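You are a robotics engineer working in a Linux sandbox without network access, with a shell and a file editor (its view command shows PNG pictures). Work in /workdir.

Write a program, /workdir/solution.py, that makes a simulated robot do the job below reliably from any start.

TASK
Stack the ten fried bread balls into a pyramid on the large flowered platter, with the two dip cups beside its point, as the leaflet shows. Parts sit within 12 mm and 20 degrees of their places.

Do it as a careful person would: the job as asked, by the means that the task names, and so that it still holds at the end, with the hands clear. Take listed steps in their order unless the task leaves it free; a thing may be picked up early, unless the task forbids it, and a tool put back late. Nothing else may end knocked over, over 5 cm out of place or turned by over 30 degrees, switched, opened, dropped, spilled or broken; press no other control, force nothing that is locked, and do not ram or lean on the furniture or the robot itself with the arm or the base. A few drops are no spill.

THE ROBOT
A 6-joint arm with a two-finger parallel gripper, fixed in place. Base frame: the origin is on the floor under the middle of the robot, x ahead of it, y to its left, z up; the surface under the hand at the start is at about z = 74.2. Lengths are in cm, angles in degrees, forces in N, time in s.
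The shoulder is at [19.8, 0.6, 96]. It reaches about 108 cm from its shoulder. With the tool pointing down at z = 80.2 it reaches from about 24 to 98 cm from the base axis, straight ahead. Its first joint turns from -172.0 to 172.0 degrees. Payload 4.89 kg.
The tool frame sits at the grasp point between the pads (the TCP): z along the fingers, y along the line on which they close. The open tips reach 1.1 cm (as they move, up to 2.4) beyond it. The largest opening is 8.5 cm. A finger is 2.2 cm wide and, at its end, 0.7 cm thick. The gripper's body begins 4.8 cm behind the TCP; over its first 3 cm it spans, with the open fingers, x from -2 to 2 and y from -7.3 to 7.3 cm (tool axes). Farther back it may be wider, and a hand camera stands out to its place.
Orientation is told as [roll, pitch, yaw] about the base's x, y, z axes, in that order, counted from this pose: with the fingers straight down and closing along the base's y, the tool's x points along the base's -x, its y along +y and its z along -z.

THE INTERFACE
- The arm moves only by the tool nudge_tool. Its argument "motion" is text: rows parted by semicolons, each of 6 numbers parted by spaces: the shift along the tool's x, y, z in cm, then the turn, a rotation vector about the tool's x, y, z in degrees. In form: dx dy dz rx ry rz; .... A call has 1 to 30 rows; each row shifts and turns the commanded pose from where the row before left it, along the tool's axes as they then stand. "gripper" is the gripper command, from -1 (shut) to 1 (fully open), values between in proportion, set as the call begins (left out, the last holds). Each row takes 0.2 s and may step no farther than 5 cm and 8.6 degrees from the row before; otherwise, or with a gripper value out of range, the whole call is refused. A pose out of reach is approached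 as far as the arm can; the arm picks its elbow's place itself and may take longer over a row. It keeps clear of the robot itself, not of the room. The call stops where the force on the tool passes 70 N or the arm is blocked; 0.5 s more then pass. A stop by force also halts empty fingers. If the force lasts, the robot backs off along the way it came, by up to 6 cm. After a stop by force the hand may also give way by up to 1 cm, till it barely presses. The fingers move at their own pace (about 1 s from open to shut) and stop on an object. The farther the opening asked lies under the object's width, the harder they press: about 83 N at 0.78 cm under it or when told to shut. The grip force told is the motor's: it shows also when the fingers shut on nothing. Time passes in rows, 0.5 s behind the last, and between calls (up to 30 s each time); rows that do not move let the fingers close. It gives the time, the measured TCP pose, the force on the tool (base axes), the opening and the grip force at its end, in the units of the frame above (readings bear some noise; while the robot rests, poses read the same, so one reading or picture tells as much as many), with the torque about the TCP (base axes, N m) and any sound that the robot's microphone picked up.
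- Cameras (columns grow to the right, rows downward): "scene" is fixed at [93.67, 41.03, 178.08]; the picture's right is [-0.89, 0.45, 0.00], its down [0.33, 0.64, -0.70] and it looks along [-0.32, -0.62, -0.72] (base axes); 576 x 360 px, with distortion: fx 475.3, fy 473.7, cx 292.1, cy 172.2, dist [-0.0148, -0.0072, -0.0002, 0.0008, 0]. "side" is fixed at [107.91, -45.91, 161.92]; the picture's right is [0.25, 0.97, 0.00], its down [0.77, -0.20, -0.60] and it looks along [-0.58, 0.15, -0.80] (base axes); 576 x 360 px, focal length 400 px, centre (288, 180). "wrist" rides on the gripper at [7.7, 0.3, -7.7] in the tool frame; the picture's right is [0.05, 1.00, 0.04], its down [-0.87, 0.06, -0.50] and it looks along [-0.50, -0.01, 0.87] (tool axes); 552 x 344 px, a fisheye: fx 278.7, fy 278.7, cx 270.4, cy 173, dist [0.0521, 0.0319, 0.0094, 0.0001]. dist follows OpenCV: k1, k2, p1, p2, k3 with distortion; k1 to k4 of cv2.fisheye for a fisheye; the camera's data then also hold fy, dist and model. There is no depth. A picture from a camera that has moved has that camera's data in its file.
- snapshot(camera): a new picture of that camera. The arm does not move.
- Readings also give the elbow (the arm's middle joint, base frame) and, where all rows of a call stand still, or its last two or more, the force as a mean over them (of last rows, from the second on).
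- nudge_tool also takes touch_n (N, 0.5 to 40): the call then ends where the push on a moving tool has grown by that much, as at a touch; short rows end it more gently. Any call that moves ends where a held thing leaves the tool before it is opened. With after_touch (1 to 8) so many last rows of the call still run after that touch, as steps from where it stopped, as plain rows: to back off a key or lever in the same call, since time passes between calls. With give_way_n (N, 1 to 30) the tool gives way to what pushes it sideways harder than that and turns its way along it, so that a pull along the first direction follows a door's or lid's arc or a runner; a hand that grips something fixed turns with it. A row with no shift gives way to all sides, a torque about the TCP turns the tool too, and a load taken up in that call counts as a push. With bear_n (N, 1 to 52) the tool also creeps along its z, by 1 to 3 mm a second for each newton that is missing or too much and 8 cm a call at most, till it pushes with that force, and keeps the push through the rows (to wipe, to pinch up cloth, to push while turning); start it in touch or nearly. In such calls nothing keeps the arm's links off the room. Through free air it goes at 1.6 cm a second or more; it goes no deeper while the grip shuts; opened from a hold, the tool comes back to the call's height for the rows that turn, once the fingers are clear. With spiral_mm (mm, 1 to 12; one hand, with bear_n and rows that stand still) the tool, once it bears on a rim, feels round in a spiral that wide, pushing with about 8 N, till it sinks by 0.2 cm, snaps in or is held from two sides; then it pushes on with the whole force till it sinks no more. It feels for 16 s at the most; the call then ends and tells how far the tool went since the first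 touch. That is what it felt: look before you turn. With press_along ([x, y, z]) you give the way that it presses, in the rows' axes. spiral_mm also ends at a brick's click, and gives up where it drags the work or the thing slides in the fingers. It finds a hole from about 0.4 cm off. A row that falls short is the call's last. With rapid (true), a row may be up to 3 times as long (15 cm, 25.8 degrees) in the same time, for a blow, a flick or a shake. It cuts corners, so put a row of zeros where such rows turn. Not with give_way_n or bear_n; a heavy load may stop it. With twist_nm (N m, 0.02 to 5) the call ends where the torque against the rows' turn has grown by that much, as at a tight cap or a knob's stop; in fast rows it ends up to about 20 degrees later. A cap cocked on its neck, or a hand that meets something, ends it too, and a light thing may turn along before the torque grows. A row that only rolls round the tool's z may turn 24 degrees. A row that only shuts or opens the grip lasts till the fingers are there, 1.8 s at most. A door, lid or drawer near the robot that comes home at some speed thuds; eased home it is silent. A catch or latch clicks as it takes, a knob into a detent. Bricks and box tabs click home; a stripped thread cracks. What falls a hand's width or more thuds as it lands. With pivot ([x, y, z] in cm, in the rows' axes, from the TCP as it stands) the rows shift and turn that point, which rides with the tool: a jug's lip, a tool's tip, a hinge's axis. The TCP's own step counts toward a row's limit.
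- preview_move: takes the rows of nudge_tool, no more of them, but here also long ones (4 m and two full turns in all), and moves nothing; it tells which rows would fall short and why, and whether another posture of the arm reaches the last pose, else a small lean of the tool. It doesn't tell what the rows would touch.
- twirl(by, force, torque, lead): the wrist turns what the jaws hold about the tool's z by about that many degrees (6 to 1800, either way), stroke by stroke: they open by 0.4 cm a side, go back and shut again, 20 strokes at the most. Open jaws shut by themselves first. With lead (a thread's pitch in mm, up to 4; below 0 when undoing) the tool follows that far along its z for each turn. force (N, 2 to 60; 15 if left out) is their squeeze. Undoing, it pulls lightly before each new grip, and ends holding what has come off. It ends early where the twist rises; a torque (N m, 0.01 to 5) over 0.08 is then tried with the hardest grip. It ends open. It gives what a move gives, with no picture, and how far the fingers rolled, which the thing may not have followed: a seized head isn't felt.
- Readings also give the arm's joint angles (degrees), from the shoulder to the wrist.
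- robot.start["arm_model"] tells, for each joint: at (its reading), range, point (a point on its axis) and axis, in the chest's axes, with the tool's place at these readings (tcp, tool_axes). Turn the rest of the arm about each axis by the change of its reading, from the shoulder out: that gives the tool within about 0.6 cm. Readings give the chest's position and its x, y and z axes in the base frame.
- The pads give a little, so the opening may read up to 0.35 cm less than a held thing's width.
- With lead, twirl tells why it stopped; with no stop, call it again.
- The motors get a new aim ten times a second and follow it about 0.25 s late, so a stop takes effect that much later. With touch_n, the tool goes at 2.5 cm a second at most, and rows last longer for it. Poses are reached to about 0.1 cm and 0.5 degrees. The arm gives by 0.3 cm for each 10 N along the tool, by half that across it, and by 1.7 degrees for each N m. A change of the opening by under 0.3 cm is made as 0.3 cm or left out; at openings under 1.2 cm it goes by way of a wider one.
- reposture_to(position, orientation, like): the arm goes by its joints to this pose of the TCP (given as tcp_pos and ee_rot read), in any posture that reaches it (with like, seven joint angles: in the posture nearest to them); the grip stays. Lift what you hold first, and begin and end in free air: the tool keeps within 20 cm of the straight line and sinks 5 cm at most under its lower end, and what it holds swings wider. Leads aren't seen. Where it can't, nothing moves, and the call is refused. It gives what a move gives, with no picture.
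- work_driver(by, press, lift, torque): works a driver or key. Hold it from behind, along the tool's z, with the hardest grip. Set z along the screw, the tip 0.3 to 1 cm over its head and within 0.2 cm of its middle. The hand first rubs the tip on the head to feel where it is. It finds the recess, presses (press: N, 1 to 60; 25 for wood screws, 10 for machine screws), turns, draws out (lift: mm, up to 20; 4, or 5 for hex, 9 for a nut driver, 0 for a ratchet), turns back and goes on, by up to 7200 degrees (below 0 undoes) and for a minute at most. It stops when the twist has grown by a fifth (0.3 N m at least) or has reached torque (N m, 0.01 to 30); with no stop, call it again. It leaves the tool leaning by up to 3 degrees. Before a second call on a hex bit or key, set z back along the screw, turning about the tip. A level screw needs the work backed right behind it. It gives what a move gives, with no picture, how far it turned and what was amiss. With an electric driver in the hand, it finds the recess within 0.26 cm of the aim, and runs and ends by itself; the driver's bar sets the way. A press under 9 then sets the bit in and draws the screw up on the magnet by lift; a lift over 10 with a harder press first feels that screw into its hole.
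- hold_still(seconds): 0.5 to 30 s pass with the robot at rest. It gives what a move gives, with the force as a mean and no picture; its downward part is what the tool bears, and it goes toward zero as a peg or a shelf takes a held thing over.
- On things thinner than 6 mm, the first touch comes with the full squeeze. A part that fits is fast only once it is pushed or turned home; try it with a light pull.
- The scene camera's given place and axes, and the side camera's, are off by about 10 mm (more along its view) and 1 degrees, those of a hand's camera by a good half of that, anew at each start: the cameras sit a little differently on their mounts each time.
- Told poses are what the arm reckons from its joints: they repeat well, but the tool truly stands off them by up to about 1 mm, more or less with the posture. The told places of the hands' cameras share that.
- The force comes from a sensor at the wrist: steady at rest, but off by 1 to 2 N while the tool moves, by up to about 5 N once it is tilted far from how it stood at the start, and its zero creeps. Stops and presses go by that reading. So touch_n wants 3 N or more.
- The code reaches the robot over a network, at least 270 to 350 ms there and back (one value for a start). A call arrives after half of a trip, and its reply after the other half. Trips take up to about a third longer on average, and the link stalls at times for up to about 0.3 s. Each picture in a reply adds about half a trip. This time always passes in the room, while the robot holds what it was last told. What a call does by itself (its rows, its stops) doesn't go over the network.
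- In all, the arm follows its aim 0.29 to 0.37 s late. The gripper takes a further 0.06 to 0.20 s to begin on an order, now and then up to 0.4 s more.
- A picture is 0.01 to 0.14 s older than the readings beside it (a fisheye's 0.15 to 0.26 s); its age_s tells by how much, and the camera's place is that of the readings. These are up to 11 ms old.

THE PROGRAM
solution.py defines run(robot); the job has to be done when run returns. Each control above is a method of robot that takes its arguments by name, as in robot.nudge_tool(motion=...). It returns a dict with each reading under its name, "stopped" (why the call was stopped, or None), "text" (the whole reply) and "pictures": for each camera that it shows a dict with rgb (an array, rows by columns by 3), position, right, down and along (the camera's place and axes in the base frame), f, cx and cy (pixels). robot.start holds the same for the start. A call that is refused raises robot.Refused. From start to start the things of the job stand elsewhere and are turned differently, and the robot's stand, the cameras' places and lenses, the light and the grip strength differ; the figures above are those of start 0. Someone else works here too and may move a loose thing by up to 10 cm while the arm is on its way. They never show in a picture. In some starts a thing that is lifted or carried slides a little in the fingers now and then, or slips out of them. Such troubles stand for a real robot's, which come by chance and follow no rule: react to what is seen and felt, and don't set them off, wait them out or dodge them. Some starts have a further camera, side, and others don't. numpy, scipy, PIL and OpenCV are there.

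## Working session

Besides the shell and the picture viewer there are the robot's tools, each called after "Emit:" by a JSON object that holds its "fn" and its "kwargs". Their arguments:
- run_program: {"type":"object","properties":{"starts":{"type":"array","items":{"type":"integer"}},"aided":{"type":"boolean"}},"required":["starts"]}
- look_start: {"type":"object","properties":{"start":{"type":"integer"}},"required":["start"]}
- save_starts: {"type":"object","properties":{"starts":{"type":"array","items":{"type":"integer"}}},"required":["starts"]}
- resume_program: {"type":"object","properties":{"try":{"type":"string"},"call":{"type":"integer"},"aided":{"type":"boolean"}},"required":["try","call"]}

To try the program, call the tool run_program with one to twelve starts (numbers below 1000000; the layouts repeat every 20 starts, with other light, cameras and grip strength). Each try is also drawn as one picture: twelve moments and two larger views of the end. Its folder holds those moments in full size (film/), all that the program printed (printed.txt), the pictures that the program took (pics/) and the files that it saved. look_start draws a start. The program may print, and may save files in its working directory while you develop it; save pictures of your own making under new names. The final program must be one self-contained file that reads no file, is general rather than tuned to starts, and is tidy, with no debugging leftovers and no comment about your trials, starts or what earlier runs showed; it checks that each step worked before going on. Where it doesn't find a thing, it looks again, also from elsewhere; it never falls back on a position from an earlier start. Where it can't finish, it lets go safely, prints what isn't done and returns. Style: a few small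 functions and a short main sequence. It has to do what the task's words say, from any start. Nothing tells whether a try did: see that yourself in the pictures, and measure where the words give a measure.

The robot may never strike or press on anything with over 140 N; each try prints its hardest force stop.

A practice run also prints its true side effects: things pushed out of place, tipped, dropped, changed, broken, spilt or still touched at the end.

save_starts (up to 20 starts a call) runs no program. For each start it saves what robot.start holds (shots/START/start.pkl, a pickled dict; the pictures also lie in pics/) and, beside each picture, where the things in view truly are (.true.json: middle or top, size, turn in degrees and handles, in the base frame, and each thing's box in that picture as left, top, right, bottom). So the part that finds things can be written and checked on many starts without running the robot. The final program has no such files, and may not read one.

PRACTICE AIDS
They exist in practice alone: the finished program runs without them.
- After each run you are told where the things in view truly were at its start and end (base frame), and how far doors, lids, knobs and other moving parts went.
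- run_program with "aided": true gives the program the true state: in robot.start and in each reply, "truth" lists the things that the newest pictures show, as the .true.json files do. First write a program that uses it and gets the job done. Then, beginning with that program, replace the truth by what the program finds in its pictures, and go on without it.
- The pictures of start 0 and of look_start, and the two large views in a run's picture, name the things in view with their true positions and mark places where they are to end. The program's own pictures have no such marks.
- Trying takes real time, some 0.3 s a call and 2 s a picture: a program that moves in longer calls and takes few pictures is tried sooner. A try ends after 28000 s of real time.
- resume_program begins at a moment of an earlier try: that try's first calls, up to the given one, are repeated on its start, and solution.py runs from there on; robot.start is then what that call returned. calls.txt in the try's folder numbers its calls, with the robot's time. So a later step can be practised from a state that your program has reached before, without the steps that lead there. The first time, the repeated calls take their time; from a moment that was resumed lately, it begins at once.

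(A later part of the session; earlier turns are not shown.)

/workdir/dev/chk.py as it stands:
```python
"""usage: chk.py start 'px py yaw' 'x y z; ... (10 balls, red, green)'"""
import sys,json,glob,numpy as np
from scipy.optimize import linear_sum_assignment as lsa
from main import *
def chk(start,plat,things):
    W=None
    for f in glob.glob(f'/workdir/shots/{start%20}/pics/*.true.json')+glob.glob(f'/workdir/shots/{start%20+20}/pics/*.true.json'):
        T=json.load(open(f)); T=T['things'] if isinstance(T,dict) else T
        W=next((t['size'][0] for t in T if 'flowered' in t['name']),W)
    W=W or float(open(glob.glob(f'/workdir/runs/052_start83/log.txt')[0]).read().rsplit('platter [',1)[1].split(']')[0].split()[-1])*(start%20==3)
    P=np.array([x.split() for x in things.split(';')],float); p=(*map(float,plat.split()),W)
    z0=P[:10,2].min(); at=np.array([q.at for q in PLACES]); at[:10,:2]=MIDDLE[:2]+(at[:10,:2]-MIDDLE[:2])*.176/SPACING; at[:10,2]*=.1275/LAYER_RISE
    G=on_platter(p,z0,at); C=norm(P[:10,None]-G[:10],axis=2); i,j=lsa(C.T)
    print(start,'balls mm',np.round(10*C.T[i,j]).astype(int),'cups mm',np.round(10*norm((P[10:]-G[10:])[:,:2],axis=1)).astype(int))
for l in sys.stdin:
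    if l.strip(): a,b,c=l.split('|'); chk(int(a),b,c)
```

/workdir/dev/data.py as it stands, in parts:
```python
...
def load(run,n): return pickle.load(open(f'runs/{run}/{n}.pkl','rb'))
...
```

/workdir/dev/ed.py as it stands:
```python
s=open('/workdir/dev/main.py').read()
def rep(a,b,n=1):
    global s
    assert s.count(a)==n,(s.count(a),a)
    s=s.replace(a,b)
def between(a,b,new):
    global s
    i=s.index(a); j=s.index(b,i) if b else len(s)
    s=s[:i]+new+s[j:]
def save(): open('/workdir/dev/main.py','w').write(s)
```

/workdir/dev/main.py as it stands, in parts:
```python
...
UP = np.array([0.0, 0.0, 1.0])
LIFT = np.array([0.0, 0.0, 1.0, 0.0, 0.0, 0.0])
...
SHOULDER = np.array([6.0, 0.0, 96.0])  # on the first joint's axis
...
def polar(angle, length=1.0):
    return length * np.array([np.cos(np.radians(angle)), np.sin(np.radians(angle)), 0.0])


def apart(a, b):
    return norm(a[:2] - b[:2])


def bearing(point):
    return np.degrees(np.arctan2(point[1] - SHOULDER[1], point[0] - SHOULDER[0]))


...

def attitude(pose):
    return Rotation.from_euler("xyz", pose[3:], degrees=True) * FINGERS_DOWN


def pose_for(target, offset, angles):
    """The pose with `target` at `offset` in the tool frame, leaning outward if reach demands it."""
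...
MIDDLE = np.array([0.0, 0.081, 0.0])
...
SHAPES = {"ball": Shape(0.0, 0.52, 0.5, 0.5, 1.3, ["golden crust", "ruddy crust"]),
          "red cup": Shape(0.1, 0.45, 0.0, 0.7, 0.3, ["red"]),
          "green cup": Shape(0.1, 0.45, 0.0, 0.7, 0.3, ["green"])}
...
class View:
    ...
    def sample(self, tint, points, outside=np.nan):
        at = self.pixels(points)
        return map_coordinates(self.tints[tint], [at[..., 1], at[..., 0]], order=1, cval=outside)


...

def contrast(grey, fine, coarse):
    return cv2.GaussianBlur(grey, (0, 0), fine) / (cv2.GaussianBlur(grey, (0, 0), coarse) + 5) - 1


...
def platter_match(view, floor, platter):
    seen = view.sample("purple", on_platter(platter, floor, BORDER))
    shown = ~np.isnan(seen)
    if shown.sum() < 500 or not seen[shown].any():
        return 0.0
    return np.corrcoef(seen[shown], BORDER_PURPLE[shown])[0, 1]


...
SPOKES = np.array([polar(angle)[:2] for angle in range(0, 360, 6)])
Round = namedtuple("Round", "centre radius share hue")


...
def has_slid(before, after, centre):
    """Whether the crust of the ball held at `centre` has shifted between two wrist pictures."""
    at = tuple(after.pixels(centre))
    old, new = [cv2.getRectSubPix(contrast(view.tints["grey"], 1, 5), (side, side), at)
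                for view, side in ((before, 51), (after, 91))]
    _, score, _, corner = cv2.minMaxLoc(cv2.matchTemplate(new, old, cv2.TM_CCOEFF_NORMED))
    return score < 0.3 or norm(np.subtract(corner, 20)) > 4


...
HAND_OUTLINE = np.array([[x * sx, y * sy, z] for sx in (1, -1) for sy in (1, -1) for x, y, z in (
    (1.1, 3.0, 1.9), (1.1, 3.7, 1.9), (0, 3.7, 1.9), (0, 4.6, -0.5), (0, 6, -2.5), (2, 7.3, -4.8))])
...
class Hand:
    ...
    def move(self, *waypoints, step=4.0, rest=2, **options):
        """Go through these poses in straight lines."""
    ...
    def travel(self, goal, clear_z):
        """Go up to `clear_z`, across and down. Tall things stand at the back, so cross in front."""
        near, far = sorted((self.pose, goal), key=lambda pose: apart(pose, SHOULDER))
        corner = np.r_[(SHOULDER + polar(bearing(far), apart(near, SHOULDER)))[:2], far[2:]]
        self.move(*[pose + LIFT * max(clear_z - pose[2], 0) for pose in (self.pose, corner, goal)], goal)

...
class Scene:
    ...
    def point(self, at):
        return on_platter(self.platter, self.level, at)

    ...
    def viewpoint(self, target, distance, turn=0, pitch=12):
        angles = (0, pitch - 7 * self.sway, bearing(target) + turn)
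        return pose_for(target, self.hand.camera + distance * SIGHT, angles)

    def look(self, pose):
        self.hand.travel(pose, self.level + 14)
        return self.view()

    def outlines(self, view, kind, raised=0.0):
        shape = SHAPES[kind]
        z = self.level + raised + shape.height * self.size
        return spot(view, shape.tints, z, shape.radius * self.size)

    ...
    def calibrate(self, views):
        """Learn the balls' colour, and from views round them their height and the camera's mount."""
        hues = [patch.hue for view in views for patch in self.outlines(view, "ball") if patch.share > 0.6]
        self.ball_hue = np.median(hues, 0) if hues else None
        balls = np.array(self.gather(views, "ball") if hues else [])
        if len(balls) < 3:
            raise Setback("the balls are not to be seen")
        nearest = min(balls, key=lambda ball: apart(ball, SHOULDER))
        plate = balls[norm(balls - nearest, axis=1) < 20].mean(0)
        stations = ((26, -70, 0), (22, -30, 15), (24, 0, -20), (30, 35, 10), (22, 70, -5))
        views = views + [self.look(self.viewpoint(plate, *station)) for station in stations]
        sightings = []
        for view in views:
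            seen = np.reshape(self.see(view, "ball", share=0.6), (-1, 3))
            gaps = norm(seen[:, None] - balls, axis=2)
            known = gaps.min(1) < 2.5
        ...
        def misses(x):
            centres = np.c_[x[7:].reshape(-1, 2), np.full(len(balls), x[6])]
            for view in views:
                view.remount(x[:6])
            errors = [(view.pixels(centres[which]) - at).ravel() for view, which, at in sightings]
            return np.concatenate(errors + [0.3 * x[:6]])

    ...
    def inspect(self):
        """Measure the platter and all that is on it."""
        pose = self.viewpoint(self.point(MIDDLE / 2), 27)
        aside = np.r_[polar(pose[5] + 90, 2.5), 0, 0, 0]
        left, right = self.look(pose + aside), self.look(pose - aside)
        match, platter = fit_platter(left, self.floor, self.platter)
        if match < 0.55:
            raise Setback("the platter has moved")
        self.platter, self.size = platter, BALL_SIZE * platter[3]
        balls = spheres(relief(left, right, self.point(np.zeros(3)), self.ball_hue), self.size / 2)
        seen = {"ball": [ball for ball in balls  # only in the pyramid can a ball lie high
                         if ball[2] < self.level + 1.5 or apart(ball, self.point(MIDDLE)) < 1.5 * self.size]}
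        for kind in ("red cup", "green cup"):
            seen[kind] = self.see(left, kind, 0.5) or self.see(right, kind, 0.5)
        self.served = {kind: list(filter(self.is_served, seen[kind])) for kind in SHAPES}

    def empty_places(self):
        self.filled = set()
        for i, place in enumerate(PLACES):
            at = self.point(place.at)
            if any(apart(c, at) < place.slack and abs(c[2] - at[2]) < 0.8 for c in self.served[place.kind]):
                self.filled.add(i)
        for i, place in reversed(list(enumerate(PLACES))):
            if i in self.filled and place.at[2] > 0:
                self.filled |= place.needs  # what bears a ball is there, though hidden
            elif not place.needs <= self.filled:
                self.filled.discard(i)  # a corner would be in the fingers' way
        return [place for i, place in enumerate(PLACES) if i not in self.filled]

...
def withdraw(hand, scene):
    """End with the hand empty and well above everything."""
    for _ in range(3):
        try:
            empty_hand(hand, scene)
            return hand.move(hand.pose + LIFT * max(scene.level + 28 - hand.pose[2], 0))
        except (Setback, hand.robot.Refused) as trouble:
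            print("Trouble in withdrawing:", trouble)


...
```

View /workdir/runs/052_start83/film.png

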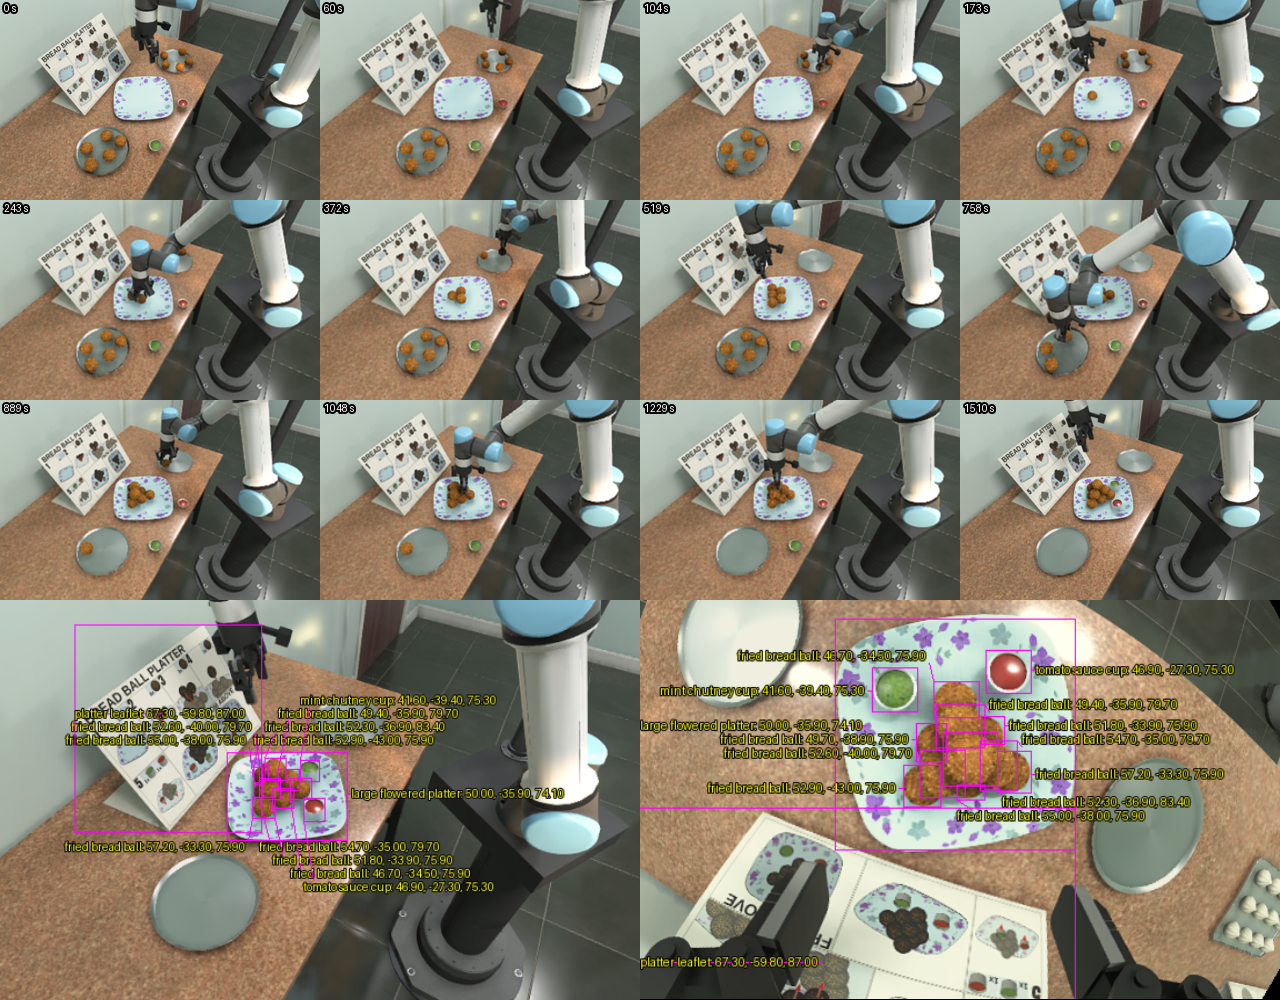

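```bash
cd /workdir; awk 'length>100{print NR": "length": "$0}' dev/main.py
```

```text
128: 101:         purple = (0.7 * np.minimum(red, blue) + 0.3 * blue - green) / ((red + green + blue) / 3 + 40)
130: 103:         self.tints = {"golden crust": r - b, "ruddy crust": 3 * (r - g), "red": r - g, "yellow": g - b,
207: 101:             _, score, _, (j, i) = cv2.minMaxLoc(cv2.matchTemplate(seen, drawn, cv2.TM_CCOEFF_NORMED))
222: 106:     beside = [platter_match(view, floor, platter + np.r_[polar(angle), 0]) for angle in range(0, 360, 45)]
228: 101:     fit = minimize(lambda platter: -platter_match(view, floor, platter), guess, method="Nelder-Mead",
273: 102:     hue = [np.median(view.sample(name, centre + SPOKES @ plane / 2, 0)) for name in ("red", "yellow")]
275: 104:     return Round(view.origin + depth * (centre - view.origin), depth * radius, count / len(SPOKES), hue)
280: 102:     unglared = cv2.morphologyEx(cv2.medianBlur(view.tints[tint], 5), cv2.MORPH_CLOSE, np.ones((7, 7)))
324: 106:     pair = [np.clip(128 + 250 * contrast(view.sample("grey", ground, 0), 0.7, 6), 0, 255).astype(np.uint8)
417: 105:         self.move(*[pose + LIFT * max(clear_z - pose[2], 0) for pose in (self.pose, corner, goal)], goal)
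499: 102:         self.level = ROUGH_COUNTER_Z + 2.6  # of the middle of a ball on a plate, until it is measured
545: 101:         for side, inward in ((3, 0), (1, 0), (-1, 0), (-3, 0), (-3, 20), (-1, 20), (1, 20), (3, 20)):
546: 111:             target = SHOULDER + polar(bearing(about) + side * spread, max(apart(about, SHOULDER) - inward, 30))
578: 101:         """Learn the balls' colour, and from views round them their height and the camera's mount."""
579: 106:         hues = [patch.hue for view in views for patch in self.outlines(view, "ball") if patch.share > 0.6]
604: 101:         if np.percentile(np.abs(misses(fit)), 80) > 1 or sum(len(s[1]) for s in sightings[-5:]) < 10:
629: 109:                          if ball[2] < self.level + 1.5 or apart(ball, self.point(MIDDLE)) < 1.5 * self.size]}
638: 108:             if any(apart(c, at) < place.slack and abs(c[2] - at[2]) < 0.8 for c in self.served[place.kind]):
655: 109:         free = [at for at in self.plate_spots if all(apart(at, thing) > 1.2 * self.size for thing in things)]
658: 107:         return min(free, key=lambda at: (apart(at, SHOULDER) > WRIST_REACH - 2, apart(at, self.hand.pose)))
666: 102:     others = np.reshape([thing for thing in things if norm(thing - centre) > scene.size / 2], (-1, 3))
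669: 104:         outline = pose[:3] + attitude(pose).apply(np.vstack([HAND_OUTLINE, scene.hand.camera + 2 * UP]))
674: 111:     poses = [pose_for(centre, SHAPES[kind].hold * UP, (0, 0, bearing(scene.platter) + turn)) for turn in turns]
690: 103:     return any(patch and patch.share > 0.35 and apart(patch.centre, centre) < 0.7 for patch in patches)
718: 105:     path = np.vstack([np.linspace(a, b, int(apart(a, b) / 2) + 2) for a, b in zip(corners, corners[1:])])
737: 104:     pose = pose_for(centre, load.offset, load.grasp[3:] + UP * (bearing(centre) - bearing(load.origin)))
767: 103:         centre = measure(scene, kind, min(scene.loose[kind], key=lambda thing: apart(thing, SHOULDER)))
```

```bash
cd /workdir && grep -n "STILL\|motion" dev/x[2-5].py | cut -c1-170; grep -h "Looking again" runs/0{27,29,35,36,41,49,52}_*/log.txt | sed -E 's/row [0-9]+/row/; s/; the comm.*//' | sort | uniq -c | sort -rn
```

```text
dev/x3.py:13:    R={'a27':(.27,[STILL]*2),'a30':(.30,[STILL]*2),'a34':(.34,[STILL]*2),'one':(.27,[STILL]),'tiny':(.27,tiny),'tiny31':(.31,tiny)}
dev/x5.py:10:        h.send([np.array([0,0,0,0,0,.2*(-1)**n[0]])] if one else [STILL]*2,gripper=float(2*w/8.5-1)); r=h.reading
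     55 Looking again: the ball has slid in the fingers
     16 Looking again: no ball is to be seen
     14 Looking again: stopped in row: the held thing left the tool
      4 Looking again: stopped in row: the force on the tool changed by as much as was asked
      2 Looking again: no red cup is to be seen
      1 Looking again: the red cup has moved
      1 Looking again: stopped in row: the force on the tool passed its limit at 73 N (the readings are from after the stop)
```

```bash
cd /workdir && grep -c "no red cup\|no ball" runs/0{27,29,35,36,41,49,52}_*/log.txt | grep -v ":0"; cd dev && cp main.py main_v5.py && python3 - <<'E'
import ed
R=ed.rep
R('''        purple = (0.7 * np.minimum(red, blue) + 0.3 * blue - green) / ((red + green + blue) / 3 + 40)
''','''        brightness = (red + green + blue) / 3
        purple = (0.7 * np.minimum(red, blue) + 0.3 * blue - green) / (brightness + 40)
''')
R('''        self.tints = {"golden crust": r - b, "ruddy crust": 3 * (r - g), "red": r - g, "yellow": g - b,
                      "green": 1.5 * g - 0.5 * r - b, "grey": rgb[..., :2].mean(2),
''','''        self.tints = {"golden crust": r - b, "ruddy crust": 3 * (r - g), "red": r - g,
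                      "yellow": g - b, "green": 1.5 * g - 0.5 * r - b, "grey": rgb[..., :2].mean(2),
''')
R('''            _, score, _, (j, i) = cv2.minMaxLoc(cv2.matchTemplate(seen, drawn, cv2.TM_CCOEFF_NORMED))
''','''            score, (j, i) = best_match(seen, drawn)
''')
R('''    _, score, _, corner = cv2.minMaxLoc(cv2.matchTemplate(new, old, cv2.TM_CCOEFF_NORMED))
''','''    score, corner = best_match(new, old)
''')
R('''def contrast(grey, fine, coarse):''','''def best_match(image, template):
    """How well the template fits at best, and the column and row of its corner there."""
    return cv2.minMaxLoc(cv2.matchTemplate(image, template, cv2.TM_CCOEFF_NORMED))[1::2]


def contrast(grey, fine, coarse):''')
R('''    beside = [platter_match(view, floor, platter + np.r_[polar(angle), 0]) for angle in range(0, 360, 45)]
''','''    shifts = [np.r_[polar(angle), 0] for angle in range(0, 360, 45)]
    beside = [platter_match(view, floor, platter + shift) for shift in shifts]
''')
R('''    fit = minimize(lambda platter: -platter_match(view, floor, platter), guess, method="Nelder-Mead",
''','''    fit = minimize(lambda trial: -platter_match(view, floor, trial), guess, method="Nelder-Mead",
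''')
R('''    hue = [np.median(view.sample(name, centre + SPOKES @ plane / 2, 0)) for name in ("red", "yellow")]
''','''    hue = [np.median(view.sample(name, centre + SPOKES @ plane / 2, 0)) for name in HUE]
''')
R('''    return Round(view.origin + depth * (centre - view.origin), depth * radius, count / len(SPOKES), hue)
''','''    centre = view.origin + depth * (centre - view.origin)
    return Round(centre, depth * radius, count / len(SPOKES), hue)
''')
R('''for name in ("red", "yellow")]''','for name in HUE]')
R('''Round = namedtuple("Round", "centre radius share hue")
''','''HUE = ("red", "yellow")  # the tints by which a colour is told
Round = namedtuple("Round", "centre radius share hue")  # share: how much of the outline shows
''')
R('''    unglared = cv2.morphologyEx(cv2.medianBlur(view.tints[tint], 5), cv2.MORPH_CLOSE, np.ones((7, 7)))
''','''    smooth = cv2.medianBlur(view.tints[tint], 5)
    unglared = cv2.morphologyEx(smooth, cv2.MORPH_CLOSE, np.ones((7, 7)))
''')
R('''    pair = [np.clip(128 + 250 * contrast(view.sample("grey", ground, 0), 0.7, 6), 0, 255).astype(np.uint8)
            for view in (left, right)]
''','''    pair = [contrast(view.sample("grey", ground, 0), 0.7, 6) for view in (left, right)]
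    pair = [np.clip(128 + 250 * grain, 0, 255).astype(np.uint8) for grain in pair]
''')
R('''        self.move(*[pose + LIFT * max(clear_z - pose[2], 0) for pose in (self.pose, corner, goal)], goal)
''','''        self.move(*[not_below(clear_z, pose) for pose in (self.pose, corner, goal)], goal)
''')
R('hand.move(hand.pose + LIFT * max(scene.level + 28 - hand.pose[2], 0))','hand.move(not_below(scene.level + 28, hand.pose))')
R('''def attitude(pose):''','''def not_below(z, pose):
    return pose + LIFT * max(z - pose[2], 0)


def attitude(pose):''')
R('''def bearing(point):''','''def reach(point):
    return apart(point, SHOULDER)


def bearing(point):''')
R('key=lambda pose: apart(pose, SHOULDER)','key=reach'); R('key=lambda ball: apart(ball, SHOULDER)','key=reach'); R('key=lambda thing: apart(thing, SHOULDER)','key=reach')
import re
ed.s=re.sub(r'apart\((near|about|rough|at), SHOULDER\)',r'reach(\1)',ed.s)
R('# of the middle of a ball on a plate, until it is measured','# of the middle of a ball on a plate, until measured')
R('''        for side, inward in ((3, 0), (1, 0), (-1, 0), (-3, 0), (-3, 20), (-1, 20), (1, 20), (3, 20)):
            target = SHOULDER + polar(bearing(about) + side * spread, max(reach(about) - inward, 30))
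            yield self.look(self.viewpoint(np.r_[target[:2], self.level], 40))
''','''        for distance, way in ((reach(about), 1), (reach(about) - 20, -1)):
            for side in (3, 1, -1, -3):
                target = SHOULDER + polar(bearing(about) + way * side * spread, max(distance, 30))
                yield self.look(self.viewpoint(np.r_[target[:2], self.level], 40))
''')
R('''        """Learn the balls' colour, and from views round them their height and the camera's mount."""
        hues = [patch.hue for view in views for patch in self.outlines(view, "ball") if patch.share > 0.6]
''','''        """Learn the balls' colour and height, and the camera's mount, from views round them."""
        patches = [patch for view in views for patch in self.outlines(view, "ball")]
        hues = [patch.hue for patch in patches if patch.share > 0.6]
''')
R('''        if np.percentile(np.abs(misses(fit)), 80) > 1 or sum(len(s[1]) for s in sightings[-5:]) < 10:
''','''        seen_close = sum(len(which) for _, which, _ in sightings[-len(stations):])
        if seen_close < 10 or np.percentile(np.abs(misses(fit)), 80) > 1:
''')
R('''        seen = {"ball": [ball for ball in balls  # only in the pyramid can a ball lie high
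                         if ball[2] < self.level + 1.5 or apart(ball, self.point(MIDDLE)) < 1.5 * self.size]}
''','''        seen = {"ball": [ball for ball in balls if ball[2] < self.level + 1.5
                         or apart(ball, self.point(MIDDLE)) < 1.5 * self.size]}  # low, or stacked
''')
R('''            at = self.point(place.at)
            if any(apart(c, at) < place.slack and abs(c[2] - at[2]) < 0.8 for c in self.served[place.kind]):
''','''            gaps = [centre - self.point(place.at) for centre in self.served[place.kind]]
            if any(norm(gap[:2]) < place.slack and abs(gap[2]) < 0.8 for gap in gaps):
''')
R('''        free = [at for at in self.plate_spots if all(apart(at, thing) > 1.2 * self.size for thing in things)]
''','''        free = [at for at in self.plate_spots
                if all(apart(at, thing) > 1.2 * self.size for thing in things)]
''')
R('''    others = np.reshape([thing for thing in things if norm(thing - centre) > scene.size / 2], (-1, 3))
''','''    others = np.reshape([at for at in things if norm(at - centre) > scene.size / 2], (-1, 3))
    body = np.vstack([HAND_OUTLINE, scene.hand.camera + 2 * UP])
''')
R('attitude(pose).apply(np.vstack([HAND_OUTLINE, scene.hand.camera + 2 * UP]))','attitude(pose).apply(body)')
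R('''    poses = [pose_for(centre, SHAPES[kind].hold * UP, (0, 0, bearing(scene.platter) + turn)) for turn in turns]
    best = max(poses, key=room)
''','''    offset, ahead = SHAPES[kind].hold * UP, bearing(scene.platter)
    best = max((pose_for(centre, offset, (0, 0, ahead + turn)) for turn in turns), key=room)
''')
R('''    return any(patch and patch.share > 0.35 and apart(patch.centre, centre) < 0.7 for patch in patches)
''','''    return any(patch.share > 0.35 and apart(patch.centre, centre) < 0.7
               for patch in patches if patch)
''')
R('''    path = np.vstack([np.linspace(a, b, int(apart(a, b) / 2) + 2) for a, b in zip(corners, corners[1:])])
''','''    legs = zip(corners, corners[1:])
    path = np.vstack([np.linspace(a, b, int(apart(a, b) / 2) + 2) for a, b in legs])
''')
R('''    pose = pose_for(centre, load.offset, load.grasp[3:] + UP * (bearing(centre) - bearing(load.origin)))
''','''    turn = bearing(centre) - bearing(load.origin)
    pose = pose_for(centre, load.offset, load.grasp[3:] + turn * UP)
''')
R('lambda trial: -platter_match(view, floor, trial)','lambda x: -platter_match(view, floor, x)')
ed.save()
E
awk 'length>100{print NR": "length": "$0}' main.py; python3 -c "import main"; wc -l main.py; cd ..; cp dev/main.py solution.py
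```

```text
runs/029_start44/log.txt:8
runs/029_start49/log.txt:8
runs/029_start77/log.txt:2
843 main.py
```

Emit:
{"fn": "run_program", "kwargs": {"starts": [110]}}

```text
start 110: the program ran to its end; ended at 1318 s after 608 calls; force stops 0; side effects: none; picture: runs/053_start110/film.png
truly, at the start (base frame, cm): fried bread ball middle [43.8, -42.2, 76.1], turned -26.0 degrees; fried bread ball middle [80.1, 2.1, 76.1], turned 18.0 degrees; fried bread ball middle [51.1, -40.7, 76.1], turned -124.0 degrees; fried bread ball middle [81.5, 9.5, 76.1], turned 47.0 degrees; fried bread ball middle [50.1, -33.5, 76.1], turned 122.0 degrees; fried bread ball middle [72.9, 15.9, 76.1], turned -37.0 degrees; fried bread ball middle [43.7, -31.2, 76.1], turned 148.0 degrees; fried bread ball middle [70.1, 11.3, 76.1], turned 83.0 degrees; fried bread ball middle [37.8, -38.1, 76.1], turned -158.0 degrees; fried bread ball middle [71.0, 5.0, 76.1], turned -132.0 degrees; tomato sauce cup middle [50.1, 5.3, 75.1], turned 88.0 degrees; mint chutney cup middle [48.4, -1.5, 75.1], turned -106.0 degrees; steel draining plate middle [44.6, -38.8, 74.4], turned 61.0 degrees
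truly, at the end (base frame, cm): fried bread ball middle [63.1, -19.3, 76.2], turned -105.0 degrees; fried bread ball middle [61.6, -12.6, 79.4], turned -4.0 degrees; fried bread ball middle [68.4, -12.0, 76.2], turned -88.0 degrees; fried bread ball middle [63.6, -14.1, 82.6], turned 24.0 degrees; fried bread ball middle [61.3, -15.1, 76.2], turned 159.0 degrees; fried bread ball middle [66.0, -13.1, 79.3], turned -5.0 degrees; fried bread ball middle [66.0, -15.7, 76.2], turned 125.0 degrees; fried bread ball middle [59.5, -11.0, 76.2], turned -1.0 degrees; fried bread ball middle [63.9, -11.6, 76.2], turned 117.0 degrees; fried bread ball middle [63.5, -16.6, 79.3], turned 143.0 degrees; tomato sauce cup middle [60.9, -5.2, 75.6], turned 38.0 degrees; mint chutney cup middle [54.4, -14.3, 75.6], turned -79.0 degrees; platter leaflet middle [85.4, -22.1, 86.4], turned -121.0 degrees; large flowered platter middle [62.1, -12.9, 74.6], turned -126.0 degrees; steel draining plate middle [76.1, 8.4, 74.4], turned 87.0 degrees; steel draining plate middle [44.6, -38.8, 74.4], turned 61.0 degrees
The pyramid and both cups are in place.
```

```bash
cd /workdir; cmp dev/main.py solution.py; cd dev; python3 chk.py <<'E'
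110|62.1 -12.9 -126|63.1 -19.3 76.2;61.6 -12.6 79.4;68.4 -12.0 76.2;63.6 -14.1 82.6;61.3 -15.1 76.2;66.0 -13.1 79.3;66.0 -15.7 76.2;59.5 -11.0 76.2;63.9 -11.6 76.2;63.5 -16.6 79.3;60.9 -5.2 0;54.4 -14.3 0
E
cd ..; grep -E "SURVEY|Looking|DROP" runs/029_start77/log.txt | sed -E 's/level.*hue/hue/' | cut -c1-110; echo; grep -h SURVEY runs/0{27,35,36,41,49,52}_*/log.txt | grep -oE "'red cup.*}" | sort | uniq -c
```

```text
110 balls mm [3 1 1 2 1 2 1 1 1 1] cups mm [1 0]
SURVEY call 29 {'ball': 10, 'red cup': 0, 'green cup': 1} hue [0.31 0.58]
   DROP at [ 50.14 -27.46  83.34]
Looking again: the ball has slid in the fingers
SURVEY call 129 {'ball': 9, 'red cup': 0, 'green cup': 1} hue [0.31 0.58]
   DROP at [ 57.3  -32.55  83.18]
Looking again: the ball has slid in the fingers
SURVEY call 290 {'ball': 6, 'red cup': 0, 'green cup': 1} hue [0.31 0.58]
   DROP at [76.66 -1.51 83.19]
Looking again: the ball has slid in the fingers
SURVEY call 500 {'ball': 2, 'red cup': 0, 'green cup': 1} hue [0.31 0.58]
Looking again: no red cup is to be seen
SURVEY call 652 {'ball': 0, 'red cup': 0, 'green cup': 1} hue [0.31 0.58]
Looking again: no red cup is to be seen
SURVEY call 675 {'ball': 0, 'red cup': 1, 'green cup': 1} hue [0.31 0.58]

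     64 'red cup': 1, 'green cup': 1}
```

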